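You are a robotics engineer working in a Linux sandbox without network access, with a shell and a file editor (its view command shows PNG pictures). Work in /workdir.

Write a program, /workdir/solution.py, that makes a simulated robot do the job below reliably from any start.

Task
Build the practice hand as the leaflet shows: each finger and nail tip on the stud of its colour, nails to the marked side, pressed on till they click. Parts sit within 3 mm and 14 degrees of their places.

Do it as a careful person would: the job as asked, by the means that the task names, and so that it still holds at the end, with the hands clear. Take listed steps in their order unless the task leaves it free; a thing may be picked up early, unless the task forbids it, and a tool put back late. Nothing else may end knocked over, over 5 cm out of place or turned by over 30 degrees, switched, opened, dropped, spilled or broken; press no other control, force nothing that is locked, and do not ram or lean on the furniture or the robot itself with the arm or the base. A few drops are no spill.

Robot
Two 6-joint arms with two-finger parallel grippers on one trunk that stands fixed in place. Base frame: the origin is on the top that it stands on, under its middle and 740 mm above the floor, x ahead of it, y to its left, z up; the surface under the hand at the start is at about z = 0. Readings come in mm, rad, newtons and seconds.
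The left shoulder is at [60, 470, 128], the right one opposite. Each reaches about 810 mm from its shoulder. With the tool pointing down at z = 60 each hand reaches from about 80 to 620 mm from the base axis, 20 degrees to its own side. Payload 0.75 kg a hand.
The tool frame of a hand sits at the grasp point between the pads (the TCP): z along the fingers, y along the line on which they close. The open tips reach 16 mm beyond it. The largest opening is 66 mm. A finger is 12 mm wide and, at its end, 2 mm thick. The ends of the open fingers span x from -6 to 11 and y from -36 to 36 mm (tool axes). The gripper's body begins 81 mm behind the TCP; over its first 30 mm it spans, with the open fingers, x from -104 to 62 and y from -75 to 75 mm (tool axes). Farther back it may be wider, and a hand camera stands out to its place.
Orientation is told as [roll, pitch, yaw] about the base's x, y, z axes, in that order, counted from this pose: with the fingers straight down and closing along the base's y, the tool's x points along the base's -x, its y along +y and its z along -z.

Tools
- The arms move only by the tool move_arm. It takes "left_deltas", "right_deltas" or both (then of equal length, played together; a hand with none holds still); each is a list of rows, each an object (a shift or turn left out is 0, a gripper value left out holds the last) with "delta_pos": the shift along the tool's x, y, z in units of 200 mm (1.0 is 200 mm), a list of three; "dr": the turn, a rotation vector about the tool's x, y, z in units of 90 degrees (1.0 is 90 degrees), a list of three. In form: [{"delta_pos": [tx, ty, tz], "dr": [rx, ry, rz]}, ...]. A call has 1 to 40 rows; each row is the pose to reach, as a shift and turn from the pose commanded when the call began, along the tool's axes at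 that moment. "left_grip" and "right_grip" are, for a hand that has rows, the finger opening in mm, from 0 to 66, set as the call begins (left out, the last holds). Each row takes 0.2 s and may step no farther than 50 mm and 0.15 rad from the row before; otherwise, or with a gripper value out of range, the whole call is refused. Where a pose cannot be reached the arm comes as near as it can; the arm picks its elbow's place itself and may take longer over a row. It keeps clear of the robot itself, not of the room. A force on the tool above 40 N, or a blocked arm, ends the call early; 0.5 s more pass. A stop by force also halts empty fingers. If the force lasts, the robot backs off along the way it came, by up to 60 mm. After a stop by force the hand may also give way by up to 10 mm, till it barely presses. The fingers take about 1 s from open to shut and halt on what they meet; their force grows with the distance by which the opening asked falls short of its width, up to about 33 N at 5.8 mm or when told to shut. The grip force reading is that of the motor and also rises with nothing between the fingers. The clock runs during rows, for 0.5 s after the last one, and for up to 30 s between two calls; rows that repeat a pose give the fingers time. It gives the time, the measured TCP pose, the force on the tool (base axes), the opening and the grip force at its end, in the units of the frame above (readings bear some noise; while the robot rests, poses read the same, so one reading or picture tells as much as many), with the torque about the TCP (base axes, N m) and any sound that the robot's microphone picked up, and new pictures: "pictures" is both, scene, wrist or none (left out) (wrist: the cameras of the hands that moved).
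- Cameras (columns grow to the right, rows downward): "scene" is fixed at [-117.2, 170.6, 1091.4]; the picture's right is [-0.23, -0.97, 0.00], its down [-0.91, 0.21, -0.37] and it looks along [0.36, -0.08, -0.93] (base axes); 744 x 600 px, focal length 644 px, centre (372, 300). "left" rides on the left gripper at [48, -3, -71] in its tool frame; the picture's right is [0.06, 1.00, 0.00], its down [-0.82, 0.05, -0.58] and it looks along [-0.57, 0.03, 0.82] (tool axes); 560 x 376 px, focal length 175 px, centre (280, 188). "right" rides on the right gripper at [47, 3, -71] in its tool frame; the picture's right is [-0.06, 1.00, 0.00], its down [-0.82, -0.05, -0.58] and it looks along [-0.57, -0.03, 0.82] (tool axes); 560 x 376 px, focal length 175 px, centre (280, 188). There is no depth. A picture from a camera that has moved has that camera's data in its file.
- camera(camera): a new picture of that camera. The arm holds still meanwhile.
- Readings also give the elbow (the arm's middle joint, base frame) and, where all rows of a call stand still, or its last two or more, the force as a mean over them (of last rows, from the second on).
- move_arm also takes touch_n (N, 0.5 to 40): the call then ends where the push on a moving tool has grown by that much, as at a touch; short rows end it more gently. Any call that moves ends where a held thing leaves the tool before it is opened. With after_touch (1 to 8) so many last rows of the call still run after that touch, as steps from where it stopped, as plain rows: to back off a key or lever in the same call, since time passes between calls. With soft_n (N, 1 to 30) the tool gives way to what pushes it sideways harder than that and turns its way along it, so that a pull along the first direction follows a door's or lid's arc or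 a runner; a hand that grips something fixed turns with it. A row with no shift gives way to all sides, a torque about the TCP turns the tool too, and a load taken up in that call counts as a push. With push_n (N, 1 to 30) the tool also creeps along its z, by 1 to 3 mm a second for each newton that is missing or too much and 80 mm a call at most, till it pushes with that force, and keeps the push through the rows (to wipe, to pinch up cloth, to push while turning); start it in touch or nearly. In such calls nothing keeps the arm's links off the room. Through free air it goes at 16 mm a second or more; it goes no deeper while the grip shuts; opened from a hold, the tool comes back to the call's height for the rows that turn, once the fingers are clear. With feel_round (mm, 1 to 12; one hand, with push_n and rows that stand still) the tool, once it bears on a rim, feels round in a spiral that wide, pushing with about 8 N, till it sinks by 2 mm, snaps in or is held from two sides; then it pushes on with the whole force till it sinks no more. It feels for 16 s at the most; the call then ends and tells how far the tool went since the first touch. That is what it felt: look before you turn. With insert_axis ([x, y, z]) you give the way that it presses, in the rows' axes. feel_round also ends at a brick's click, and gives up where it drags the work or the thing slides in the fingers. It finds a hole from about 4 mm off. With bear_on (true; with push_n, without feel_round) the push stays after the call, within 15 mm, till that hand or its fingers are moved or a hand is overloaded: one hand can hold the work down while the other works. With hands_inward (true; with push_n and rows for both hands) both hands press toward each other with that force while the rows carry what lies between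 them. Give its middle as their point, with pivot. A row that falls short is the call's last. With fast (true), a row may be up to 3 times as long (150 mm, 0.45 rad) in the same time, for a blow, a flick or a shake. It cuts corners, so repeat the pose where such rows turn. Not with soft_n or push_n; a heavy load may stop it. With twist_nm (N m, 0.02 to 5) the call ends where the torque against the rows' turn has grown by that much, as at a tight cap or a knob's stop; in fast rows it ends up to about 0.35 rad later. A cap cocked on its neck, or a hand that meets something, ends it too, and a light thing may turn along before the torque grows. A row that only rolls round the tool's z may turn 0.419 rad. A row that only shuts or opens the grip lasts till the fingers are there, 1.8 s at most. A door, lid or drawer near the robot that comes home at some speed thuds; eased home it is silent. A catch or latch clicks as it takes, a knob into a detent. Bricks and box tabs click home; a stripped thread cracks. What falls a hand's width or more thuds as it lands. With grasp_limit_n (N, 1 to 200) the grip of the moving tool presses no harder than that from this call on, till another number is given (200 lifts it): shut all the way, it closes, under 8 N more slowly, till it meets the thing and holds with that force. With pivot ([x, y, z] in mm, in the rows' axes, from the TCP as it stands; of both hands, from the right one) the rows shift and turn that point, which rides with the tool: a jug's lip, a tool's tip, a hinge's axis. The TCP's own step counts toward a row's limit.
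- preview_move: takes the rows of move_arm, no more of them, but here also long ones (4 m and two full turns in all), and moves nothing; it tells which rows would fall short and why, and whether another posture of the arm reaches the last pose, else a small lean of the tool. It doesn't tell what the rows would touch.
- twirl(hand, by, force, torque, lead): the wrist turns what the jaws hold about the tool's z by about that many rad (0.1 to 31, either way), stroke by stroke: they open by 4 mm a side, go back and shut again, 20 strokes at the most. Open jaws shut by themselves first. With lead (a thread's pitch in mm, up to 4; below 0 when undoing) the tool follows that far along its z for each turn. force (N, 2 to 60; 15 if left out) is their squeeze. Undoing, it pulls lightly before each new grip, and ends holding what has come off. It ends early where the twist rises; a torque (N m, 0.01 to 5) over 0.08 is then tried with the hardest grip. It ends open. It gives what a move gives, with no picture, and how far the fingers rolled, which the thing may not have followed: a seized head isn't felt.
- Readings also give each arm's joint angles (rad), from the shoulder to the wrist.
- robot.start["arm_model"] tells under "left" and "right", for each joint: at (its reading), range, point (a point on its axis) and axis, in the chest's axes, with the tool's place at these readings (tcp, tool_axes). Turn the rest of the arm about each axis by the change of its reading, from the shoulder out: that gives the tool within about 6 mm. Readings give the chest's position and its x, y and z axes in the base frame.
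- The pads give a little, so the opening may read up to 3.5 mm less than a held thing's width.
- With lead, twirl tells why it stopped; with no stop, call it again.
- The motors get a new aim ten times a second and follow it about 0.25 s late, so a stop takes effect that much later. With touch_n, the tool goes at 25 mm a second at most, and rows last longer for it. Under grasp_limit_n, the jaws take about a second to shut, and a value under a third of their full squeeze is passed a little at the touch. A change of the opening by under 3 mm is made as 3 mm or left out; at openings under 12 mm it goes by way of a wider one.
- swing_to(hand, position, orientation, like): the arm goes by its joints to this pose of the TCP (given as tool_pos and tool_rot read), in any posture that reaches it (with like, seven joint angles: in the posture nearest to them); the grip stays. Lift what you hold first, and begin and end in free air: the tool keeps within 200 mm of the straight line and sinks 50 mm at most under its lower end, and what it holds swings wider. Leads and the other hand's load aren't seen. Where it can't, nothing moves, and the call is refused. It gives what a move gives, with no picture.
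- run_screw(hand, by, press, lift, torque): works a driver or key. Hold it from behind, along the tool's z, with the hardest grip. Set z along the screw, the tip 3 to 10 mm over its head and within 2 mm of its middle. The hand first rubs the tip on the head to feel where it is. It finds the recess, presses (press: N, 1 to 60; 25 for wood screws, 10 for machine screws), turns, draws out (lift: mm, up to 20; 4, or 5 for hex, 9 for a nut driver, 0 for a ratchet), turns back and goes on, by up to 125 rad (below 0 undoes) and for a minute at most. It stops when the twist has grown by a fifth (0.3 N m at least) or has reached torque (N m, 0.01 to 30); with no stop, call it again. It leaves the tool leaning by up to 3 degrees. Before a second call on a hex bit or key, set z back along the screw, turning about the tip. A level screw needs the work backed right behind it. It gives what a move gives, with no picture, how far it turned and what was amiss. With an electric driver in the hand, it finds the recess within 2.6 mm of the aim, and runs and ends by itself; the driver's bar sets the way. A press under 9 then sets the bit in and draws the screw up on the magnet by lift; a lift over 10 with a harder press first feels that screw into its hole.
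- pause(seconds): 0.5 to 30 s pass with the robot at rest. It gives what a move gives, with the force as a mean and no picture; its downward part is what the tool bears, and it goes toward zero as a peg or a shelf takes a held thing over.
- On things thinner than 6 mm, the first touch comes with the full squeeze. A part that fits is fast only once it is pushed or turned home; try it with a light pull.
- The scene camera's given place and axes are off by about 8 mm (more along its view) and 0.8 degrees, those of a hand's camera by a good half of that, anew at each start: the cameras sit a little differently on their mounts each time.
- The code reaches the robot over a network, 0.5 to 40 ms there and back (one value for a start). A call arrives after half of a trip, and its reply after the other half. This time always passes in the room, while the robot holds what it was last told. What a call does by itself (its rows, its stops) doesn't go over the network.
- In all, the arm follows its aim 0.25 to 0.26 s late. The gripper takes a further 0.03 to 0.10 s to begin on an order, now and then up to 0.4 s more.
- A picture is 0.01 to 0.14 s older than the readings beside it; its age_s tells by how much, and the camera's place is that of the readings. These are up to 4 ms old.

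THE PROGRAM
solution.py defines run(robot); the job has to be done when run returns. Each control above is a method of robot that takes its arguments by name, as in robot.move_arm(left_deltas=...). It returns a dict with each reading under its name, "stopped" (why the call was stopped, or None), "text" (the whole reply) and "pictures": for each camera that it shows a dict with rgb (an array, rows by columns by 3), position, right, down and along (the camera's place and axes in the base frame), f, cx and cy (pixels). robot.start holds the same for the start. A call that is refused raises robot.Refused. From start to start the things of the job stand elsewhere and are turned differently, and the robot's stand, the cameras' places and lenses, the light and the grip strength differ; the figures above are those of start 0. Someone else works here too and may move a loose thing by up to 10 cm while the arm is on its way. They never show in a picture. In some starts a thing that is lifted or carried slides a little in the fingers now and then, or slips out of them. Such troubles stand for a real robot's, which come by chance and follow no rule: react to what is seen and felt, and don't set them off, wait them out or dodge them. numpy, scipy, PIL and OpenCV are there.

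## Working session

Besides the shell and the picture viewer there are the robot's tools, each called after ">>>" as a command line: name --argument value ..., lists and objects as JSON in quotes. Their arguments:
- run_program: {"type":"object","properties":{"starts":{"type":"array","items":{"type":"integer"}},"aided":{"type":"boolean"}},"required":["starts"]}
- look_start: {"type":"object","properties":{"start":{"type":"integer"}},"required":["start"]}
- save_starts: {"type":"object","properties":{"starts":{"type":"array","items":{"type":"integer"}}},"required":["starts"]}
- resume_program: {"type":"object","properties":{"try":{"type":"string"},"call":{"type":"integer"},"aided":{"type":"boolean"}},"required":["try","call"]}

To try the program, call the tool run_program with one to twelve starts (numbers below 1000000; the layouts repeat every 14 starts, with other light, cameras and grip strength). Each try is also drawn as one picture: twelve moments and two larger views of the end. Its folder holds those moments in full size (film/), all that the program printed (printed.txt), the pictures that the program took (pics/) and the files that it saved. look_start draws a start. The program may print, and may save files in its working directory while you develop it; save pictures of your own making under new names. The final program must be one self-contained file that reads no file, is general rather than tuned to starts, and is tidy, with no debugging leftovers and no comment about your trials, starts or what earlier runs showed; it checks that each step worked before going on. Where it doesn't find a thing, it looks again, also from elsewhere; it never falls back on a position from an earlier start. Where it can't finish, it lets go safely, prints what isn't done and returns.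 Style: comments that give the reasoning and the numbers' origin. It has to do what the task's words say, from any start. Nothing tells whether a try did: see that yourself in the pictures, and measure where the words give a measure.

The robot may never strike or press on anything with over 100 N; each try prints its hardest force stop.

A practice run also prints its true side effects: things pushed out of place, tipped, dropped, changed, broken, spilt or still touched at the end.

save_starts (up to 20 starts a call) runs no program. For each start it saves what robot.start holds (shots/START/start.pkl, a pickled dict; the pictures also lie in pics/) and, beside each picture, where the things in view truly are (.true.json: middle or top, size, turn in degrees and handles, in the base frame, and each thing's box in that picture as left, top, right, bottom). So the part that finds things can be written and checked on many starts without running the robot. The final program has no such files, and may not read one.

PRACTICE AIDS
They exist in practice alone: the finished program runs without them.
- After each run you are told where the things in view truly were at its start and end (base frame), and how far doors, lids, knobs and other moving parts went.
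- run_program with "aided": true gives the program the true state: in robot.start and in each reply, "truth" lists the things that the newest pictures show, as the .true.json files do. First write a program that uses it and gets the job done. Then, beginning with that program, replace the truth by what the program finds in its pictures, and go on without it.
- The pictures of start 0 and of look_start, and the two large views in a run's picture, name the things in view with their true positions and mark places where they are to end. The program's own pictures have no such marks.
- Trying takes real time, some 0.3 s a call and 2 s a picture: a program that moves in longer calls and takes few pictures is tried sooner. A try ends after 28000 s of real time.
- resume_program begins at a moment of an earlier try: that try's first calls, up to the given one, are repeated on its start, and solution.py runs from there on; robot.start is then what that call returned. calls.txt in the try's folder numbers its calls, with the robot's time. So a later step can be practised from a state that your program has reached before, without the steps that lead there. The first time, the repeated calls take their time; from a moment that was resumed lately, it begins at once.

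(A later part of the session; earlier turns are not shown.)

```bash
cd /workdir; cat src/d_finding.py
```

```text
# --------------------------------------------------------------------------------------
# Finding the things
# --------------------------------------------------------------------------------------

HOLE_FLOOR, HOLE_RADIUS = 15.0, 11.0
STAND_RADIUS, STAND_FOOT = 62.0, 12.0
LEAFLET_HALF, LEAFLET_HEIGHT, LEAFLET_SLOPE = 210.0, 265.0, 0.51  # an A3 sheet leaning back

Fit = collections.namedtuple("Fit", "pose area score")
FAINT = 0.1  # a score below this means that the thing is not there


class Part:
    """A finger or a nail tip, and what is known of its place."""

    def __init__(self, colour, is_nail):
        self.colour, self.is_nail = colour, is_nail
        self.name = f"{colour} {'nail tip' if is_nail else 'finger'}"
        self.radius, self.length = (NAILS if is_nail else FINGERS)[colour]
        self.shape = (nail_shape if is_nail else finger_shape)(colour)
        self.middle = self.length / 2 * UP
        self.paint = np.array([0, -0.6 * self.radius, self.length / 2] if is_nail else [0, 0, BAND_HEIGHT / 2])
        self.seat = pose(COLLARS[colour] + is_nail * (FINGERS[colour][1] - STUD_HEIGHT) * UP)
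        self.pose = None  # while it is loose on the table or a board, and has been found
        self.mounted, self.failures = False, 0

    def laid_flat(self, matrix, level):
        """That pose brought to rest on a level surface. A nail tip sinks forward by 9 degrees
        with its shell on top, and with its shell below it is propped up by 4."""
        shell_up = -matrix[2, 1] * self.is_nail
        dip = np.interp(shell_up, (-1, 0, 0.8), (-4, 0, 9)) * DEG + np.arcsin(matrix[2, 2])
        axes = turn(dip * unit(np.cross(UP, matrix[:3, 2]))) @ matrix[:3, :3]
        middle = np.r_[place(matrix, self.middle)[:2], level + self.radius - 0.3 - 1.2 * shell_up]
        return pose(middle - axes @ self.middle, axes)

    def upright(self, matrix=None):
        return (self.pose if matrix is None else matrix)[2, 2] > np.cos(25 * DEG)


def visible(view, points):
    """Which points fall into the picture, beside the hand's fingers; and their pixels."""
    pixels = view.project(points)
    ahead = (points - view.eye) @ view.camera[:3, 2] > 20
    inside = (abs(pixels - view.size / 2) < view.size / 2 - 4).all(-1)
    return ahead * inside * sample(clear_of_hand(view), pixels), pixels


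def best_views(views, point, count=4):
    """The nearest views that show a point and its surroundings."""
    around = point + 16 * np.array([X, -X, Y, -Y])
    showing = [view for view in views if visible(view, around)[0].min() > 0.5]
    return sorted(showing, key=lambda view: np.linalg.norm(view.eye - point))[:count]


def mosaic(views, points, layers):
    """At a grid of points, the mean of the layers (a function of the view) over all views."""
    total, weights = 0.0, 1e-3
    for view in views:
        seen, pixels = visible(view, points)
        weight = (seen * (200 / np.linalg.norm(points - view.eye, axis=-1)).clip(0, 1) ** 2)[..., None]
        total, weights = total + weight * sample(layers(view), pixels), weights + weight
    return total / weights


def paint_layers(view):
    """The five colours' masks, blurred so that views a few mm apart still agree."""
    if "paints" not in view.masks:
        view.masks["paints"] = np.dstack([cv2.GaussianBlur(mask(view, c), (0, 0), 1.5) for c in COLOURS])
    return view.masks["paints"]


# The part of the table that is searched, as a grid with rows along x and columns along y.
GRID_STEP, GRID_CORNER = 3.0, np.array([-99.0, -480.0])
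GRID = np.dstack([*(np.mgrid[:215, :321] * GRID_STEP + GRID_CORNER[:, None, None]), np.zeros((215, 321))])


def on_grid(image, points):
    """Values of an image of GRID at (n, m, 2 or 3) points."""
    return sample(image, (points[..., 1::-1] - GRID_CORNER[::-1]) / GRID_STEP + 0.5)


def flat_poses(xs, ys, yaws):
    x, y, yaw = (axis.ravel() for axis in np.meshgrid(xs, ys, yaws))
    return _joint(2, yaw, np.c_[x, y, 0 * x])


def find_leaflet(views):
    """The pose of the middle of the leaflet's lower edge; its x points away from the robot.

    The sheet is where no table shows, with table to be seen before and beside it.
    """
    def table(view):
        near = 1 - ramp(np.linalg.norm(cv2.blur(view.chroma, (3, 3)), axis=2), 0.05, 0.1)
        return np.dstack([near, near]).astype(np.float32)

    poses = flat_poses(np.arange(240, 480, 8), np.arange(-200, 201, 10), np.arange(-27, 28, 3) * DEG)
    along, total = np.linspace(-1, 1, 15) * (LEAFLET_HALF - 10), 0
    for height in (0, 40):
        image = mosaic(views, GRID + height * UP, table)[..., 0].astype(np.float32)
        back = LEAFLET_SLOPE * height
        inside = [(back + depth, y, 0) for y in along for depth in ((5, 15, 30) if height == 0 else (0,))]
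        outside = [(back, side * (LEAFLET_HALF + gap), 0) for side in (1, -1) for gap in (8, 16, 24, 32)]
        outside += [(-depth, y, 0) for y in along for depth in (5, 15)] if height == 0 else []
        for points, sign in ((inside, -1), (outside, 1)):
            total = total + sign * (on_grid(image, place(poses, points)) - 0.4).sum(1)
    return poses[np.argmax(total)]


class Scene:
    """Where everything is believed to be."""

    def __init__(self):
        self.parts = [Part(colour, is_nail) for is_nail in (False, True) for colour in COLOURS]
        self.boards, self.stand, self.leaflet, self.parts_unknown = {}, None, None, False

    def loose(self):
        return [part for part in self.parts if part.pose is not None]

    def holes(self):
        return np.concatenate([place(board, np.c_[BOARD_HOLES, [HOLE_FLOOR] * 5])
                               for board in self.boards.values()])

    def beyond_boards(self, points):
        """How far points lie outside the nearest board's outline; below 0 on a board."""
        return np.min([(abs(place(inverse(board), points)[..., :2]) - BOARD_HALF).max(-1)
                       for board in self.boards.values()], 0)

    def surface(self, points):
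        """The height of what a part would rest on at these points."""
        height = np.where(self.beyond_boards(points) < 0, BOARD_TOP, 0.0)
        on_stand = np.linalg.norm((points - self.stand[:3, 3])[..., :2], axis=-1) < STAND_RADIUS
        return np.where(on_stand, STAND_FOOT, height)

    def built_shape(self):
        """The stand with the parts that are on it, in the stand's frame."""
        return sum((part.shape.moved(part.seat) for part in self.parts if part.mounted), stand_shape())

    def fit_stand(self, views, near, spread=6.0):
        """Fits the stand from a rough pose, by its colours alone."""
        match = Match(views, self.built_shape(), near, skin_weight=0)
        fitted = match.refine(near, near, [spread, spread, 2, 0, 0, spread / 50])
        return Fit(fitted, *match.rate(fitted))

    def find_stand(self, views):
        """The stand's pose, from the row of five colours at the height of its studs."""
        poses = flat_poses(np.arange(40, 400, 4), np.arange(-170, 171, 4), [0.0])
        images = {z: mosaic(views, GRID + (z + 4) * UP, paint_layers).astype(np.float32)
                  for z in {collar[2] for collar in COLLARS.values()}}
        images = [np.sqrt(images[z][..., i]) for i, (_, _, z) in enumerate(COLLARS.values())]
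        trials = []
        for yaw in np.arange(0, 360, 5) * DEG:
            studs = place(poses @ flat_pose(0, 0, yaw), list(COLLARS.values()))
            votes = sum(on_grid(image, studs[:, i:i + 1]) for i, image in enumerate(images))
            trials.append((votes.max(), poses[votes.argmax()] @ flat_pose(0, 0, yaw)))
        rough = max(trials, key=lambda trial: trial[0])[1]
        return self.fit_stand(best_views(views, rough[:3, 3] + 105 * UP) or views, rough).pose

    def standing_pose(self, part, spot, yaw):
        """Upright with its paint at that spot, or in the hole that is there."""
        foot = spot - turn(yaw * UP) @ part.paint
        holes = self.holes()
        gaps = np.linalg.norm((holes - foot)[:, :2], axis=1)
        return flat_pose(*foot[:2], yaw, HOLE_FLOOR if gaps.min() < 8 else self.surface(foot))

    def lying_pose(self, part, spot, direction, roll):
        axes = turn(direction * UP) @ turn(np.pi / 2 * Y) @ turn(roll * UP)
        foot = spot - axes @ part.paint
        return part.laid_flat(pose(foot, axes), self.surface(foot + axes @ part.middle))

    def match(self, part, views, near):
        """Compares a part near that pose with views, as far as the boards let it be seen."""
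        shape = part.shape
        if part.upright(near) and abs(near[2, 3] - HOLE_FLOOR) < 2:
            shape = Shape([(np.maximum(corners, [-99, -99, 3.5]), *rest) for corners, *rest in shape.pieces],
                          shape.colours)
        low = place(near, shape.corners)[:, 2].max() < BOARD_TOP + 3
        return Match(views, shape, near, slack=10, cover=self.beyond_boards if low else None)

    def fit_part(self, part, views, near, spread=4.0):
        """Fits a part from a rough pose."""
        views = best_views(views, place(near, part.middle))
        if not views:
            return Fit(near, 0.0, -1.0)
        # An upright part is held to its surface; a lying one may lean on a board's edge.
        free = [spread, spread, 0.3, 0, 0] if part.upright(near) else [spread] * 3 + [0.2, 0.2]
        match = self.match(part, views, near)
        fitted = match.refine(near, near @ pose(part.middle), free + [0.7 * part.is_nail])
        middle = place(fitted, part.middle)
        level = 0.0 if middle[2] < BOARD_TOP + 2 else self.surface(middle)
        if not part.upright(near) and middle[2] < level + part.radius + 4:
            flat, across = part.laid_flat(fitted, level), unit(np.cross(UP, fitted[:3, 2]))
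            frame = pose(place(flat, part.middle), np.c_[across, np.cross(flat[:3, 2], across), flat[:3, 2]])
            fitted = part.laid_flat(match.refine(flat, frame, [spread, 0, spread, 0, 0.2, 0.7 * part.is_nail],
                                                 (1.5, 1.5, 0.7, 0.7)), level)
        return Fit(fitted, *match.rate(fitted))

    def fit_level(self, part, view):
        """Fits a part to a single view, which can only tell how it has slid on its surface."""
        match = self.match(part, [view], part.pose)
        fitted = match.refine(part.pose, pose(place(part.pose, part.middle)), [3, 3, 0, 0, 0, 0.1 * (not part.upright())])
        return Fit(fitted, *match.rate(fitted))

    def fit_at(self, part, views, spot):
        """Tries every way in which a part can rest with its paint at a spot."""
        views, fits = best_views(views, spot), [Fit(None, 0.0, -1.0)]
        if views:
            turns = np.arange(4 if part.is_nail else 1) * np.pi / 2
            standing = [self.standing_pose(part, spot, yaw + step) for yaw in turns for step in (0, np.pi / 4)]
            lying = [self.lying_pose(part, spot, direction, roll)
                     for direction in np.arange(16) * np.pi / 8 for roll in turns]
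            match = Match(views, part.shape, pose(spot - part.shape.middle), slack=part.length / 2 + 5,
                          cover=self.beyond_boards if self.beyond_boards(spot) > 0 else None)
            for trials, count in ((standing, 1), (lying, 3)):
                rated = sorted(((match.rate(trial, 3), trial) for trial in trials), key=lambda r: -r[0][0])
                fits += [self.fit_part(part, views, trial) for (_, score), trial in rated[:count] if score > -0.1]
        return max(fits, key=lambda fit: fit.area)

    def paint_spots(self, views, around):
        """{colour: the likeliest spots of that colour, just above the table or the boards}."""
        floor = GRID + self.surface(GRID)[..., None] * UP
        votes = np.max([mosaic(views, floor + height * UP, paint_layers) for height in (8, 22, 36, 50)], 0)
        # The leaflet's drawings and the stand have the same colours.
        sheet = place(inverse(self.leaflet), GRID)
        votes[(sheet[..., 0] > -8) & (abs(sheet[..., 1]) < LEAFLET_HALF + 5)] = 0
        votes[(abs(place(inverse(self.stand), GRID)[..., :2] + [14, 0]) < [70, 24]).all(-1)] = 0
        for solid in BASE_DRUMS.values():
            votes[solid.distance(GRID + 40 * UP) < -12] = 0
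        if around is not None:
            votes[np.linalg.norm(GRID - around, axis=-1) > 140] = 0
        spots = {}
        for colour, image in zip(COLOURS, np.moveaxis(votes.astype(np.float32), -1, 0)):
            image = cv2.GaussianBlur(image, (0, 0), 1)
            peaks = (image == cv2.dilate(image, np.ones((11, 11), np.uint8))) & (image > 0.02)
            spots[colour] = (floor[peaks] + 12 * UP)[np.argsort(-image[peaks])[:4]]
        return spots

    def find_parts(self, views, wanted, around=None):
        """Searches the table, or just round a point, for parts; those not seen get no pose."""
        spots = self.paint_spots(views, around)
        fits = [(part, self.fit_at(part, views, spot)) for part in wanted for spot in spots[part.colour]]
        for part in wanted:
            if part.pose is not None:
                fits.append((part, self.fit_part(part, views, part.pose)))
            part.pose = None
        # A nail tip's shape fits inside a finger, so what explains the most comes first.
        for part, fit in sorted(fits, key=lambda pair: -pair[1].area):
            if fit.score > FAINT and part.pose is None and all(
                    np.linalg.norm(place(other.pose, other.middle) - place(fit.pose, part.middle)) > 30
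                    for other in self.loose() if other.colour == part.colour):
                part.pose = self.fit_part(part, views, fit.pose).pose
                part.score = fit.score  #dbg

    def fit_boards(self, views, tolerances=(4.0, 0.8)):
        outlines = outlines_in(views)
        for tolerance in tolerances:
            self.boards, _ = fit_outlines(outlines, self.boards, tolerance)

    def fit_neighbours(self, part, views):
        for other in self.loose():
            if other is not part and np.linalg.norm((other.pose - part.pose)[:3, 3]) < 110:
                fit = self.fit_part(other, views, other.pose)
                if fit.score > 0.5:
                    other.pose = fit.pose

    def crease_votes(self, part, view):
        """Round an upright finger, from above 0 where this view shows the knuckle's dark
        creases to below 0 where it shows plain skin. They mark the nail side."""
        outward = np.c_[np.cos(AROUND), np.sin(AROUND), 0 * AROUND]
        knuckle = place(self.fit_level(part, view).pose, KNUCKLE * (part.length - STUD_HEIGHT) * UP)
        heights = np.arange(-3, 8.1, 0.5)
        seen, pixels = visible(view, knuckle + (part.radius - 0.5) * outward + heights[:, None, None] * UP)
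        bright = sample(view.brightness, pixels)
        # Three lines within 3.5 mm of the knuckle darken the skin there by about an eighth.
        darker = 1 - bright[heights < 3.3].mean(0) / bright[heights > 5].mean(0)
        facing = ramp(outward @ heading(bearing(view.eye - knuckle)), 0.3, 0.6)
        return np.clip(darker / 0.06 - 1, -1, 1) * facing * seen.min(0)


AROUND, CREASE_SPAN = np.arange(-180, 180, 2) * DEG, 33 * DEG


def nail_side(votes):
    """The bearing at which creases best fit the votes, or else where they could still be
    hidden; and the share of them that has been seen."""
    apart = abs(wrap(AROUND[:, None] - AROUND))
    band = ramp(CREASE_SPAN - apart, -5 * DEG, 5 * DEG)
    shares = band @ votes / band[0].sum()
    best = np.argmax(shares + 0.05 * np.cos(apart) @ np.minimum(votes, 0) / len(votes))
    return AROUND[best], shares[best]


def fit_held(part, view, held):
    """Fits a part's pose in the tool's frame: it can slide along the pads and swivel."""
    axis = held[:3, 2]
    pinch = pose(held[:3, 3] + axis * (axis @ (PINCH - held[:3, 3])), np.c_[np.cross(Y, axis), Y, axis])
    match = Match([view], part.shape, view.tool @ held, slack=10, skin_weight=0.4)
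    fitted = match.refine(view.tool @ held, view.tool @ pinch, [1.5, 0.3, 1.5, 0, 0.07, 0.1 * part.is_nail])
    return Fit(inverse(view.tool) @ fitted, *match.rate(fitted))
```

```bash
cd /workdir; cat src/e_room.py src/f_arm.py
```

```text
# --------------------------------------------------------------------------------------
# Keeping clear of things
# --------------------------------------------------------------------------------------

PINCH = np.array([3.5, 0.0, 13.0])  # in the tool's frame: mid-pad, 3 mm short of the tips


def box_surface(low, high, pitch=13.0):
    """Points on the faces of a box."""
    axes = [np.linspace(a, b, int(np.ceil((b - a) / pitch)) + 1) for a, b in zip(low, high)]
    points = np.stack(np.meshgrid(*axes), -1).reshape(-1, 3)
    return points[((points == low) | (points == high)).any(1)]


# The gripper's rail, its small camera and its large camera, in the tool's frame.
BODY_POINTS = np.concatenate([box_surface((-20, -75, -95), (20, 75, -71)),
                              box_surface((43, -11, -105), (62, 11, -71)),
                              box_surface((-112, -22, -137), (-60, 22, -95))])
# Balls (x, y, z, radius) that cover the gripper's housing, the forearm and the upper arm.
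HOUSING_BALLS = np.array([(0, 0, z, 42) for z in (-125, -150, -175, -200)], float)
FOREARM_BALLS = np.array([(x, 0, 0, 38) for x in range(60, 300, 40)], float)
UPPER_ARM_BALLS = np.array([(x, y, z, 15) for y in (-27, 27)
                            for x, z in ((0, 150), (0, 200), (0, 250), (0, 305), (60, 305))], float)


def hand_balls():
    """Balls that cover the shut gripper, and the way that each goes as it opens (-1, 0, 1)."""
    points = [np.c_[BODY_POINTS, np.zeros(len(BODY_POINTS))]]
    for z in (16.2, 12, 8, 4, 0, -6, -12, -18, -24, -30, -36, -42, -52, -62):
        low, high, inner, outer = (np.interp(-z, -JAW[:, 0], column) for column in JAW.T[1:])
        ring = box_surface((low, inner, z), (high, outer, z), 8.0)
        ring = ring[np.isin(ring[:, 0], (low, high)) | np.isin(ring[:, 1], (inner, outer))]
        points += [np.c_[ring * [1, side, 1], np.full(len(ring), side)] for side in (1, -1)]
    points, sides = np.split(np.concatenate(points), [3], axis=1)
    # Far from the tips the gripper's place is less sure: by 4 % of the way.
    slack = 0.04 * np.maximum(np.linalg.norm(points - PINCH, axis=1) - 45, 0)
    return np.concatenate([np.c_[points, slack], HOUSING_BALLS]), np.r_[sides[:, 0], [0] * len(HOUSING_BALLS)]


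HAND_BALLS, HAND_SIDES = hand_balls()


def part_balls(part):
    """Balls along a part's axis that cover it."""
    heights = np.linspace(part.radius - 1, part.length - part.radius + 2, 7)
    return np.c_[0 * heights, 0 * heights, heights, np.full(7, part.radius)]


class Solid:
    """A box, or with one half width a round rod along z, and the gap to be kept from it."""

    def __init__(self, frame, half_widths, heights, gap):
        self.frame = frame @ pose(np.mean(heights) * UP)
        self.half, self.gap = np.r_[half_widths, np.ptp(heights) / 2], gap
        self.reach = abs(self.frame[:3, :3]) @ (self.half if len(self.half) == 3 else self.half[[0, 0, 1]])

    def distance(self, points):
        local = abs((points - self.frame[:3, 3]) @ self.frame[:3, :3])
        if len(self.half) == 2:
            local = np.stack([np.hypot(local[..., 0], local[..., 1]), local[..., 2]], -1)
        beyond = local - self.half
        return np.linalg.norm(np.maximum(beyond, 0), axis=-1) + np.minimum(beyond.max(-1), 0)

    def crowding(self, points, radii):
        """For (n, m, 3) balls, n numbers: 0 where the gap is kept, and 1 at a touch."""
        return np.maximum(1 - (self.distance(points) - radii).min(1) / self.gap, 0) ** 2


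def fixed_solids():
    """The table and the robot's own fixed parts, and the wall with a sill on its right."""
    solids = [Solid(pose(), (2000, 2000), (-100, 0), 1.5),
              Solid(pose(), (48,), (0, 105), 15),
              Solid(pose(100 * UP, turn(-16.5 * DEG * Y)), (24,), (0, 500), 15),
              Solid(pose(-695 * Y), (2000, 100), (0, 1000), 12),
              Solid(pose((-160, -652, 0)), (200, 100), (260, 320), 8)]
    for shoulder in SHOULDER.values():
        foot = pose(shoulder * [1, 1, 0])
        solids += [Solid(foot, (98,), (0, 25), 8), Solid(foot, (60,), (0, 165), 12)]
    return solids


# The robot itself keeps the hand, as its motors read it, out of this drum (from preview_move).
BASE_DRUMS = {hand: Solid(pose(shoulder * [1, 1, 0]), (108,), (0, 86), 10) for hand, shoulder in SHOULDER.items()}


def part_solids(part, matrix, gap):
    top = part.length - (0 if part.is_nail else STUD_HEIGHT)
    return [Solid(matrix, (part.radius - 0.5,), (0, top), gap),
            Solid(matrix, (3.4,), (0, part.length), gap / 2)][:1 if part.is_nail else 2]


class Room:
    """All that an arm could run into, as now known, but for the part that it is to handle."""

    def __init__(self, scene, but=None):
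        self.solids = fixed_solids()
        if scene.stand is None:
            # Before the first look: anything on the table, and the leaflet at its nearest.
            self.solids += [Solid(pose(200 * X), (300, 400), (0, 140), 20),
                            Solid(pose(360 * X, turn(27 * DEG * Y)), (75, 350), (-50, 290), 20)]
            return
        sheet = scene.leaflet @ pose(rotation=turn(np.arctan(LEAFLET_SLOPE) * Y)) @ pose(70 * X)
        self.solids += [Solid(sheet, (75, LEAFLET_HALF + 5), (-60, 300), 15),
                        Solid(scene.stand, (STAND_RADIUS,), (0, STAND_FOOT), 5),
                        Solid(scene.stand @ pose(-14 * X), (62, 22), (0, 69), 5),
                        Solid(scene.stand, (47, 13), (69, 104), 4)]
        self.solids += [Solid(board, BOARD_HALF, (0, BOARD_TOP), 3.5) for board in scene.boards.values()]
        if scene.parts_unknown:
            self.solids.append(Solid(pose(200 * X), (300, 400), (0, 80), 8))
        for part in scene.parts:
            seat = scene.stand @ part.seat
            if part.mounted:
                self.solids += part_solids(part, seat, 3)
            elif not part.is_nail and part is not but:
                self.solids.append(Solid(seat, (3.4,), (0, STUD_HEIGHT), 4))
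            if part.pose is not None and part is not but:
                self.solids += part_solids(part, part.pose, 6)

    def crowding(self, points, radii):
        total = np.zeros(len(points))
        low, high = points.min((0, 1)) - np.max(radii), points.max((0, 1)) + np.max(radii)
        for solid in self.solids:
            middle, reach = solid.frame[:3, 3], solid.reach + solid.gap
            if (middle + reach > low).all() and (middle - reach < high).all():
                total += solid.crowding(points, radii)
        return total

    def free_space(self, points):
        """The distance from points to the nearest thing other than the table."""
        return np.min([solid.distance(points) for solid in self.solids[1:]], 0)

    def arm_crowding(self, calibration, joints, opening, load=np.zeros((0, 4)), berth=0.0):
        """The crowding of an arm at (n, 6) joints; load is further balls in the tool's frame."""
        _, fore, _, tool = calibration.frames(joints)
        upper, _, _, as_read = link_frames(calibration.hand, joints)  # the wall was measured so
        hand = HAND_BALLS[:, :3] + np.multiply.outer(opening / 2 * np.ones(len(joints)), HAND_SIDES)[..., None] * Y
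        links = np.concatenate([place(fore, FOREARM_BALLS[:, :3]), place(upper, UPPER_ARM_BALLS[:, :3])], 1)
        link_radii = np.r_[FOREARM_BALLS[:, 3], UPPER_ARM_BALLS[:, 3]]
        points = np.concatenate([place(tool, hand), place(tool, load[:, :3]), links], 1)
        radii = np.r_[HAND_BALLS[:, 3] + berth, load[:, 3] + berth, link_radii]
        # The gripper's body against its own forearm and upper arm.
        gaps = np.linalg.norm(place(tool, BODY_POINTS[::3])[:, :, None] - links[:, None], axis=-1) - link_radii
        own = np.maximum(1 - gaps.min((1, 2)) / 15, 0) ** 2
        return self.crowding(points, radii) + own + BASE_DRUMS[calibration.hand].crowding(place(as_read, hand), 0)


# The joints' working ranges: short of their ends, of a stretched elbow and of a straight
# wrist, where the arm might turn its forearm over.
WORKING_LOW = np.array([-2.9, -1.5, -1.0, -2.3, 0.3, -2.95])
WORKING_HIGH = np.array([2.9, 1.15, 1.45, 2.3, 2.12, 2.95])


def strain(joints):
    """A cost for nearing the working ranges' ends; infinite beyond them."""
    room = np.minimum(joints - WORKING_LOW, WORKING_HIGH - joints)
    cost = (np.maximum(1 - room / 0.3, 0) ** 2).sum(-1)
    return np.where((room > 0).all(-1), cost, np.inf)


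def cheapest(costs, crowding):
    """The index with the least sum of cost and weighted crowding (or None), and that sum.

    Crowding is slow to reckon, so it is asked for in batches, from the lowest cost up.
    """
    order = np.argsort(costs)[:np.isfinite(costs).sum()]
    best, least = None, np.inf
    for start in range(0, len(order), 40):
        batch = order[start:start + 40]
        if costs[batch[0]] >= least:
            break
        crowded = crowding(batch)
        totals = np.where(crowded < 1, costs[batch] + 8 * crowded, np.inf)
        if totals.min() < least:
            best, least = batch[totals.argmin()], totals.min()
    return best, least


# --------------------------------------------------------------------------------------
# Moving an arm
# --------------------------------------------------------------------------------------

class Setback(Exception):
    """A step did not work; the text says what was seen or felt."""


def rows_between(start, end, length, angle):
    """How many rows of at most that length and angle lead from one pose to another."""
    step = inverse(start) @ end
    return int(max(np.linalg.norm(step[:3, 3]) / length, np.linalg.norm(turn_vector(step)) / angle)) + 1


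class Arm:
    """One arm. It steers by its joints, since that is where its sag and friction arise."""

    # A joint only starts to move once its aim leads it by this much (from small test steps).
    FRICTION = np.array([5, 10, 10, 3, 3, 5]) * 1e-3

    def __init__(self, robot, hand):
        self.robot, self.hand, self.reply = robot, hand, robot.start
        mount = inverse(read_tool(robot.start, hand)) @ read_camera(robot.start["pictures"][hand])
        self.calibration = Calibration(hand, mount)
        # Rows count from the commanded pose, which is never reported; it is kept track of
        # here, and is only a guess at first and after a stop.
        self.aim, self.aim_known = read_tool(robot.start, hand), False
        self.lead = np.zeros(6)
        self.held, self.load = None, np.zeros((0, 4))  # a held part's pose and balls, in the tool's frame

    @property
    def joints(self):
        return solve_joints(self.hand, read_tool(self.reply, self.hand))

    @property
    def tool(self):
        return self.calibration.tool(self.joints)

    @property
    def opening(self):
        return self.reply[self.hand + "_grip_width"]

    def sag(self, joints):
        """By how much the aim must lead shoulder and elbow to bear the arm's weight."""
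        wrist = link_frames(self.hand, joints)[2][..., :3, 3] - SHOULDER[self.hand]
        out = np.hypot(wrist[..., 0], wrist[..., 1])[..., None]
        return (np.array([0, 4, -9, 0, 0, 0]) - out * np.array([0, 0.054, 0, 0, 0, 0])) * 1e-3

    def send(self, aims, grip=None, **options):
        """One call of move_arm through these commanded poses."""
        steps = []
        for start, end in zip([self.aim, *aims], aims):
            count = rows_between(start, end, 45, 0.14)
            steps += [inverse(self.aim) @ blend(start, end, (i + 1) / count) for i in range(count)]
        options[self.hand + "_deltas"] = [
            {"delta_pos": (step[:3, 3] / 200).tolist(), "dr": (turn_vector(step) / (np.pi / 2)).tolist()}
            for step in steps]
        if grip is not None:
            options[self.hand + "_grip"] = float(np.clip(grip, 0, 66))
        self.reply, self.aim = self.robot.move_arm(**options), aims[-1]
        stopped = self.reply["stopped"] or ("fell short" if "out of reach" in self.reply["text"] else None)
        if stopped or "push_n" in options:
            self.aim, self.aim_known, self.lead = read_tool(self.reply, self.hand), False, np.zeros(6)
        note_call(self, options)  #dbg
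        if stopped and "push_n" not in options:
            raise Setback(f"the {self.hand} arm {stopped}")

    def take_aim(self):
        """Makes the commanded pose known again, by a swing to where the hand is."""
        if not self.aim_known:
            aim = link_frames(self.hand, self.joints + self.sag(self.joints))[3]
            angles = Rotation.from_matrix(aim[:3, :3] @ POINTING_DOWN).as_euler("xyz")
            try:
                self.reply = self.robot.swing_to(hand=self.hand, position=aim[:3, 3].tolist(),
                                                 orientation=angles.tolist(),
                                                 like=list(self.reply[self.hand + "_joint angles"]))
                self.aim, self.aim_known, self.lead = aim, True, np.zeros(6)
                note_call(self, {self.hand + '_deltas': []})  #dbg
            except self.robot.Refused as refusal:
                print(f"The {self.hand} arm goes on from its measured pose: {refusal}")

    def follow(self, path, **options):
        """Takes the joints through a path, one row a point, with sag and friction made up for."""
        aims, before = [], self.joints
        for joints in path:
            moving = abs(joints - before) > 0.0015
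            self.lead = np.where(moving, 0.8 * self.FRICTION * np.sign(joints - before), self.lead)
            before = np.where(moving, joints, before)
            aims.append(link_frames(self.hand, joints + self.sag(joints) + self.lead)[3])
        # Rows are told from the call's first pose, so one call must turn less than half round.
        for start in range(0, len(aims), 20):
            self.send(aims[start:start + 20], **options)

    def line(self, goal, step=15.0, **options):
        """Moves the tool straight to a pose, by rows of at most that length."""
        start = self.tool
        count = rows_between(start, goal, step, 0.08)
        path = self.calibration.joints(np.array([blend(start, goal, (i + 1) / count) for i in range(count)]))
        if not np.isfinite(path).all() or abs(np.diff([self.joints, *path], axis=0)).max() > 0.6:
            raise Setback(f"the {self.hand} arm cannot reach")
        self.follow(path, **options)

    def settle(self, goal, point=PINCH, tolerance=0.8):
        """Corrects what friction has left, till a point of the tool is that near its place."""
        joints = self.calibration.joints(goal)
        for _ in range(4):
            miss, error = np.linalg.norm(place(self.tool, point) - place(goal, point)), joints - self.joints
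            if miss < tolerance and abs(error).max() < 0.012:
                break
            # A joint that fell short is pushed on; one that overshot has to be turned round.
            lead = np.where(error * self.lead > 0, self.lead + error, 0.7 * self.FRICTION * np.sign(error))
            self.lead = np.where(abs(error) > 0.0012, lead.clip(-0.035, 0.035), self.lead)
            self.send([link_frames(self.hand, joints + self.sag(joints) + self.lead)[3]])

    def grip(self, opening, squeeze=200):
        self.send([self.aim], grip=opening, grasp_limit_n=squeeze)

    def hold(self, part, held):
        balls = part_balls(part)
        self.held, self.load = held, np.c_[place(held, balls[:, :3]), balls[:, 3]]

    def release(self, opening):
        self.held, self.load = None, self.load[:0]
        self.grip(opening)

    def heard_click(self):
        return any(sound in str(self.reply.get("heard")) for sound in ("snap", "click"))

    def look(self):
        self.send([self.aim], pictures="wrist")
        return View(self.calibration, self.reply)

    def between(self, start, end):
        """Joints from one posture to the next, in steps that a row allows (50 mm, 0.15 rad)."""
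        shares = np.linspace(0, 1, 21)[:, None]
        tools = link_frames(self.hand, start + shares * (end - start))[3]
        shift = np.linalg.norm(np.diff(tools[:, :3, 3], axis=0), axis=1).max()
        spin = (Rotation.from_matrix(tools[1:, :3, :3]) * Rotation.from_matrix(tools[:-1, :3, :3]).inv())
        count = int(20 * max(shift / 30, spin.magnitude().max() / 0.11)) + 1
        return start + np.linspace(0, 1, count + 1)[1:, None] * (end - start)

    def travel(self, goal, room, grip=None):
        """Goes to a tool pose by the joints, first rising and last sinking as far as is needed."""
        self.take_aim()
        ends = [self.joints, self.calibration.joints(goal)]
        opening = max(self.opening, grip or 0)

        def raised(joints, height):
            """Higher up, or drawn in as well where the arm is too short for that."""
            tool = self.calibration.tool(joints)
            inward = unit((SHOULDER[self.hand] - tool[:3, 3]) * [1, 1, 0])
            trials = self.calibration.joints(np.array([shifted(tool, height * (UP + share * inward))
                                                       for share in (0, 0.3, 0.6, -0.3, -0.6)]))
            return trials[np.isfinite(strain(trials)) & (abs(trials - joints).max(1) < 1.2)][:1]

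        routes = [[ends[1]]]
        for rise, sink in itertools.product((0, 50, 110, 170), repeat=2):
            first, last = (list(raised(joints, height)) if height else []
                           for joints, height in zip(ends, (rise, sink)))
            # Some routes pass a posture well clear of the wall and the arm's own base.
            middle = np.r_[np.mean(ends, 0)[0], -0.1, -0.1, 0, 1.6, np.mean(ends, 0)[5]]
            routes += [first + last + [ends[1]]] + [first + [middle] + last + [ends[1]]] * (rise == sink)
        # Each corner is repeated, because the arm follows late and would cut it.
        paths = [np.concatenate([[*self.between(a, b), b] for a, b in zip([ends[0]] + route, route)])
                 for route in routes]
        best, least = None, np.inf
        for path in sorted(paths, key=len):
            if len(path) < least:
                cost = len(path) + 15 * room.arm_crowding(self.calibration, path, opening, self.load, 12).sum()
                best, least = (path, cost) if cost < least else (best, least)
        crowding = room.arm_crowding(self.calibration, np.array([ends[0], *best]), opening, self.load)
        if crowding.max() > max(1.0, crowding[0] + 0.2):
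            raise Setback(f"the {self.hand} arm finds no clear way")
        self.follow(best, grip=grip)
```

```bash
cd /workdir; cat src/g_looking.py src/h_planning.py
```

```text
# --------------------------------------------------------------------------------------
# Looking
# --------------------------------------------------------------------------------------

WIDE_OPEN = 66.0
# High views for the left arm, mirrored for the right: x, y, z, yaw, lean, roll (degrees).
# They cover its half of the table and work every joint, as the calibration needs.
SURVEY = [(220, 250, 250, 0, -10, 0), (150, 210, 240, 80, -5, 0), (60, 250, 240, 0, 0, -10),
          (170, 290, 240, -90, -5, 0), (150, 170, 240, -80, -15, 0), (170, 40, 270, -90, 0, 0),
          (190, 260, 240, -135, -35, 0), (240, 240, 250, -170, -5, 10)]
PARKED = (300, 360, 320, 0, 0, 0)


def combinations(*choices):
    """One flat array for each list of choices, running through all their combinations."""
    return [grid.ravel() for grid in np.meshgrid(*choices, indexing="ij")]


def tool_poses(positions, yaws, leans, rolls=0.0):
    """A stack of tool poses. At yaw 0 the camera looks along x; a lean above 0 lowers it."""
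    yaws, leans, rolls = np.broadcast_arrays(yaws, leans, rolls)
    return (_joint(2, yaws, positions) @ pose(rotation=POINTING_DOWN)
            @ _joint(1, -leans, 0) @ _joint(0, rolls, 0))


class Lookout:
    """The two arms as carriers of cameras, and the scene as they see it."""

    def __init__(self, robot):
        self.scene = Scene()
        self.arms = {hand: Arm(robot, hand) for hand in SIDE}
        self.busy = None

    def use(self, hand):
        """An arm to work with. The other one is parked first, out of its reach."""
        if self.busy not in (None, hand):
            self.park()
        self.busy = hand
        return self.arms[hand]

    def park(self):
        if self.busy:
            self.go_near(self.arms[self.busy], PARKED)
            self.busy = None

    def go_near(self, arm, wish):
        """Goes to a pose of the SURVEY kind, or to the nearest one that is clear of the room."""
        side, room = SIDE[arm.hand], Room(self.scene)
        x, y, z, yaw, lean, roll = wish
        dx, dy, dz, more = combinations((-30, 0, 30, 60), (-60, -30, 0), (0, 30), (-12, 0, 12))
        tools = tool_poses(np.c_[x + dx, (y + dy) * side, z + dz], yaw * side * DEG,
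                           (lean + more) * DEG, roll * side * DEG)
        joints = arm.calibration.joints(tools)
        best, _ = cheapest(np.sqrt(dx ** 2 + dy ** 2 + dz ** 2) / 30 + abs(more) / 12 + 0.3 * strain(joints),
                           lambda i: room.arm_crowding(arm.calibration, joints[i], WIDE_OPEN, berth=15))
        if best is None:
            raise Setback(f"the {arm.hand} arm finds no clear place")
        arm.travel(tools[best], room, WIDE_OPEN)

    def look_at(self, arm, target, distance, zenith, azimuths=AROUND, but=None):
        """A picture of a point, from about that distance, that angle from the vertical and
        one of those bearings, as far as the room allows."""
        room, calibration = Room(self.scene), arm.calibration
        toward, steeper, farther, yaw, lean = combinations(
            azimuths[0] + np.arange(0, 360, 20) * DEG, np.array([-14, 0]) * DEG, (1, 1.25, 1.6),
            np.arange(0, 360, 20) * DEG, np.arange(-30, 46, 12.5) * DEG)
        tilt = np.maximum(zenith + steeper, 0)
        sight = np.c_[np.sin(tilt) * np.cos(toward), np.sin(tilt) * np.sin(toward), np.cos(tilt)]
        tools = tool_poses(np.zeros(3), toward + yaw, lean)
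        cameras = tools @ calibration.mount
        tools[:, :3, 3] = target + (distance * farther)[:, None] * sight - cameras[:, :3, 3]
        # The point is to show near the picture's middle, above the fingers or between them.
        local = np.einsum("nij,ni->nj", cameras[:, :3, :3], -sight)
        right, down = (local[:, :2] / np.maximum(local[:, 2:], 0.1)).T
        aside = (right / 0.6) ** 2 + ((down + 0.35) / 0.32) ** 2
        aside[(abs(right) > 0.1) & (down > 0.3 * abs(right) - 0.48)] = np.inf
        joints = calibration.joints(tools)
        costs = (np.where(aside < 2, 0.7 * aside, np.inf) + strain(joints) - 3 * steeper + 4 * (farther - 1)
                 + 3 * abs(wrap(toward[:, None] - azimuths)).min(1) + 0.4 * abs(joints - arm.joints).max(1))
        sight_room = Room(self.scene, but)

        def crowding(i):
            line = target + np.arange(14, 100, 8)[:, None] * sight[i, None]
            return (room.arm_crowding(calibration, joints[i], WIDE_OPEN, berth=8)
                    + 0.3 * np.minimum(sight_room.crowding(line, 0.0), 1))

        best, _ = cheapest(np.nan_to_num(costs, nan=np.inf, posinf=np.inf), crowding)
        if best is None:
            raise Setback(f"the {arm.hand} arm finds no place to look from")
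        arm.travel(tools[best], room, WIDE_OPEN)
        return arm.look()

    def high_views(self, hand, shift=0.0):
        arm, views = self.use(hand), []
        for wish in SURVEY:
            self.go_near(arm, np.add(wish, [shift, -shift, abs(shift), 0, 0, 0]))
            views.append(arm.look())
        return views

    def low_views(self, hand):
        """Views from over each edge of a board: into the corner beside it, and slantwise
        at the parts in its holes, whose colours hardly show from straight above."""
        arm, board, views = self.use(hand), self.scene.boards[hand], []
        for outward in (X, Y, -X, -Y):
            edge = place(board, outward * np.r_[BOARD_HALF, 0])
            try:
                views.append(self.look_at(arm, edge, 195, 12 * DEG, [bearing(board[:3, :3] @ outward)]))
            except Setback as setback:
                print(f"One view is left out: {setback}.")
        return views

    def survey(self):
        """Finds everything that is not yet built in; the first time, it calibrates the arms."""
        scene, views, first = self.scene, [], not self.scene.boards
        calibrations = {hand: arm.calibration for hand, arm in self.arms.items()}
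        for shift in (0, 25):
            views += self.high_views("left", shift) + self.high_views("right", shift)
            if first:
                scene.boards = calibrate(calibrations, views)
            if scene.boards:
                break
        else:
            raise Setback("the parts boards are not to be seen")
        scene.fit_boards(views, (40.0, 10.0, 3.0, 0.8))
        scene.leaflet, scene.stand = find_leaflet(views), scene.find_stand(views)
        # Until the parts are found, the room has to take it that they stand anywhere.
        scene.parts_unknown = True
        try:
            views += self.low_views("right") + self.low_views("left")
        finally:
            scene.parts_unknown = False
        if first:
            scene.boards = calibrate(calibrations, views) or scene.boards
            scene.stand = scene.find_stand(views)
        scene.find_parts(views, [part for part in scene.parts if not part.mounted])
        tell_scene(self)  #dbg

    def inspect(self, part):
        """Two close views of a loose part, from two sides, and what lies round it."""
        if part.pose is None:
            self.survey()
        if part.pose is None:
            raise Setback("it is not to be seen")
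        scene, middle = self.scene, place(part.pose, part.middle)
        arm, zenith = self.use("left" if middle[1] > 0 else "right"), (50 if part.upright() else 32) * DEG
        views = [self.look_at(arm, middle, 115, zenith, but=part)]
        across = bearing(views[0].eye - middle) + np.array([110, -110, 150, -150]) * DEG
        views.append(self.look_at(arm, middle, 115, zenith, across, part))
        scene.fit_boards(views)
        scene.fit_neighbours(part, views)
        scene.find_parts(views, [part], middle)
        tell_part(self, part, 'inspect')  #dbg
        if part.pose is None or np.linalg.norm(place(part.pose, part.middle) - middle) > 40:
            raise Setback("it is not where it was")
        if part.upright() and not part.is_nail:
            self.find_nail_side(arm, part, views)

    def find_nail_side(self, arm, part, views):
        """Turns an upright finger's pose to its creases, walking round it till they face the camera."""
        middle, votes = place(part.pose, part.middle), [self.scene.crease_votes(part, view) for view in views]
        for _ in range(4):
            side, share = nail_side(np.sum(votes, 0))
            faced = min(abs(wrap(bearing(view.eye - middle) - side)) for view in views)
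            say('creases', round(side / DEG), round(share, 2), round(faced / DEG))  #dbg
            if share > 0.5 and faced < 30 * DEG:
                break
            views.append(self.look_at(arm, middle, 105, 52 * DEG, [side], part))
            votes.append(self.scene.crease_votes(part, views[-1]))
        side, share = nail_side(np.sum(votes, 0))
        if share < 0.3:
            raise Setback("its creases are not to be seen")
        part.pose = flat_pose(*part.pose[:2, 3], side + np.pi / 2, part.pose[2, 3])
        tell_part(self, part, 'creased')  #dbg


# --------------------------------------------------------------------------------------
# Choosing how to take a part and where to put it
# --------------------------------------------------------------------------------------

# The grasp is the tool's pose in the part's frame; the opening is that on the way in.
Plan = collections.namedtuple("Plan", "arm grasp opening cost")
RELEASE_GAP = 7.0  # by how much the jaws open beyond a part that they leave on the stand


def grasp_poses(heights, yaws, leans, reaches=None):
    """Tool poses in a part's frame. The pinch lies on the part's axis at that height, or
    is set back so that the tips' foremost corner just reaches so far past the axis."""
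    tools = tool_poses(np.zeros(3), yaws, leans)
    tools[:, :3, 3] = np.outer(heights, UP) - tools[:, :3, :3] @ PINCH
    if reaches is not None:
        corner = TIP_CORNERS[0] - PINCH
        beyond = corner[2] * abs(np.sin(leans)) + corner[0] * abs(np.cos(leans)) - reaches
        tools[:, :3, 3] -= (np.sign(leans) * beyond)[:, None] * np.c_[np.cos(yaws), np.sin(yaws), 0 * yaws]
    return tools


def side_grasps(part, heights, rolls, leans, reaches):
    """Grasps from above on a lying part; a roll turns them about its axis."""
    upward = bearing(part.pose[2, :3])
    return grasp_poses(heights, upward + rolls + np.pi * (leans > 0), leans, reaches)


def endwise(grasp):
    """Whether a grasp closes along the part's axis."""
    return abs(grasp[2, 1]) > 0.7


def withdrawn(tools, distance):
    """The tools drawn back by the steepest way that keeps a part midway between the jaws."""
    closing = tools[..., :3, 1]
    up = UP - closing * closing[..., 2:]
    return shifted(tools, distance * up / np.linalg.norm(up, axis=-1, keepdims=True))


def headroom(part, upright):
    """How far the jaws have to rise from a grasp to be well clear of the part."""
    return part.length if upright else 2 * part.radius + 12


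def best_choice(costs, stations):
    """The best index (or None) and its cost. Each station is (arm, room, tool poses, openings): for a
    choice to do, its pose has to be in reach and clear at every station."""
    joints = [arm.calibration.joints(tools) for arm, _, tools, _ in stations]

    def crowding(i):
        return np.max([room.arm_crowding(arm.calibration, q[i], np.broadcast_to(openings, len(q))[i])
                       for q, (arm, room, _, openings) in zip(joints, stations)], 0)

    return cheapest(costs + np.max([strain(q) for q in joints], 0), crowding)


class Planner:
    """The choices for one part in the scene as it now stands."""

    def __init__(self, scene, part, arms=()):
        # After failures the costs are shaken up, so that the same thing is not tried again.
        self.failures, self.chance = part.failures, np.random.default_rng(part.failures)
        self.scene, self.part, self.room = scene, part, Room(scene, part)
        self.arms = sorted(arms, key=lambda arm: -SIDE[arm.hand] * part.pose[1, 3])  # the nearer one first

    def visit(self, arm, tools, openings, upright):
        """The stations of going down to tool poses and up again."""
        rise = headroom(self.part, upright)
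        return [(arm, self.room, withdrawn(tools, share * rise), openings) for share in (0, 0.5, 1)]

    def choose(self, grasps, costs, openings, here=True, seat=False):
        """The best of the grasps for where the part is, for its seat, or for both."""
        part = self.part
        costs = costs + self.chance.uniform(0, self.failures, len(costs))
        for arm in self.arms:
            stations = self.visit(arm, part.pose @ grasps, openings, part.upright()) if here else []
            if seat:
                stations += self.visit(arm, self.scene.stand @ part.seat @ grasps, 2 * part.radius + RELEASE_GAP, True)
            best, cost = best_choice(costs, stations)
            if best is not None:
                return Plan(arm, grasps[best], openings[best], cost)
        return None

    def for_seat(self, here=True):
        """A grasp of an upright part that also serves to press it on.

        It is low, since a part that is pinched high up keels over under the push, and it
        closes about across the row of studs, where the neighbours leave room.
        """
        low = 11.0 if self.part.is_nail else 13.0
        height, half, skew, lean, gap = combinations(
            (0, 1.5, 3), (0, np.pi), np.array([0, -12, 12, -24, 24]) * DEG, np.arange(-30, 31, 6) * DEG, (14, 9))
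        costs = height / 3 + abs(skew) / (20 * DEG) + (lean / (15 * DEG)) ** 2 + 14 / gap
        return self.choose(grasp_poses(low + height, half + skew, lean), costs, 2 * self.part.radius + gap, here, True)

    def for_carrying(self):
        """Any grasp of an upright part."""
        height, yaw, lean, gap = combinations(
            (13, 16), np.arange(0, 360, 15) * DEG, np.arange(-40, 41, 10) * DEG, (14, 9))
        return self.choose(grasp_poses(height, yaw, lean), (lean / (25 * DEG)) ** 2 + 14 / gap,
                           2 * self.part.radius + gap)

    def for_lying(self, leans):
        """A grasp of a lying part, with one of these angles between the tool and its axis."""
        part = self.part
        # A nail tip is only round below its dome; a finger is held near its middle.
        middle = 12.0 if part.is_nail else 0.45 * part.length
        aside, roll, lean, reach, gap = combinations(
            (0, -2, 2) if part.is_nail else (0, -5, 5), np.array([0, -12, 12, -24, 24]) * DEG,
            np.array(leans) * DEG, (5.5, 4.5, 3.5, 2.5), (14, 9, 6))
        costs = 0.4 * (aside != 0) + abs(roll) / (25 * DEG) + (5.5 - reach) / 1.2 + 14 / gap
        return self.choose(side_grasps(part, middle + aside, roll, lean, reach), costs, 2 * part.radius + gap)

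    def for_ends(self):
        """A grasp of a lying part by its two ends, for where its sides leave no room."""
        part = self.part
        lean, flip, aside, deeper = combinations(
            np.arange(-40, 41, 8) * DEG, (1, -1), (0, -2, 2, -4, 4), (2, 1, 0, -1))
        grasps = _joint(2, bearing(part.pose[2, :3]) + lean, part.middle) @ _joint(0, flip * np.pi / 2, 0)
        grasps = grasps @ pose(rotation=turn(-np.pi / 2 * Y)) @ _joint(2, 0 * lean, np.c_[aside, 0 * aside, deeper] - PINCH)
        opening = min(part.length + 14, WIDE_OPEN)
        costs = abs(lean) / (25 * DEG) + (aside / 2.5) ** 2 + (2 - deeper) / 2 + 14 / (opening - part.length)
        return self.choose(grasps, costs, np.full(len(costs), opening))

    def resting_place(self, arm, upright, after):
        """A free place to stand or lay the held part, where the next plan can take it up."""
        part, scene, grasp = self.part, self.scene, inverse(arm.held)
        x, y = combinations(np.arange(-20, 380, 18), np.arange(-380, 381, 18))
        spots = np.c_[x, y, 0 * x].astype(float)
        spots[:, 2] = scene.surface(spots)
        extent, edge = part.radius if upright else part.length / 2, scene.beyond_boards(spots)
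        holes = np.linalg.norm((spots[:, None] - scene.holes())[..., :2], axis=-1).min(1)
        # The arm is most at ease, from all sides, about 380 mm from its shoulder.
        costs = (((np.linalg.norm((spots - SHOULDER[arm.hand])[:, :2], axis=1) - 380) / 70) ** 2
                 + np.linalg.norm(spots - arm.tool[:3, 3], axis=1) / 200 + (edge > 0))
        for other in scene.loose():
            costs += np.maximum(90 - np.linalg.norm(spots - place(other.pose, other.middle), axis=1), 0) / 15
        good = np.flatnonzero(((edge < -extent - 8) | (edge > extent + 30)) & (holes > HOLE_RADIUS + part.radius + 5)
                              & (self.room.free_space(spots + 60 * UP) > 35))
        k, yaw = combinations(good[np.argsort(costs[good])[:70]], np.arange(0, 360, 15) * DEG)
        # A part is laid down with the gripper straight above it.
        attitude = pose() if upright else pose((-part.length / 2, 0, part.radius - 0.7), turn(np.pi / 2 * Y)
                                               @ turn(-bearing(grasp[:3, 2]) * UP))
        places = _joint(2, yaw, spots[k]) @ attitude
        stations = self.visit(arm, places @ grasp, min(arm.opening + 16, WIDE_OPEN), upright)
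        if after:
            stations += self.visit(after.arm, places @ after.grasp, after.opening, upright)
        elif not upright:
            raising = grasp_poses(*np.array([[part.length / 2], [bearing(grasp[:3, 2])], [60 * DEG], [3.0]]))
            stations += self.visit(arm, places @ raising, 2 * part.radius + 14, False)
        best, _ = best_choice(costs[k], stations)
        return None if best is None else places[best]
```

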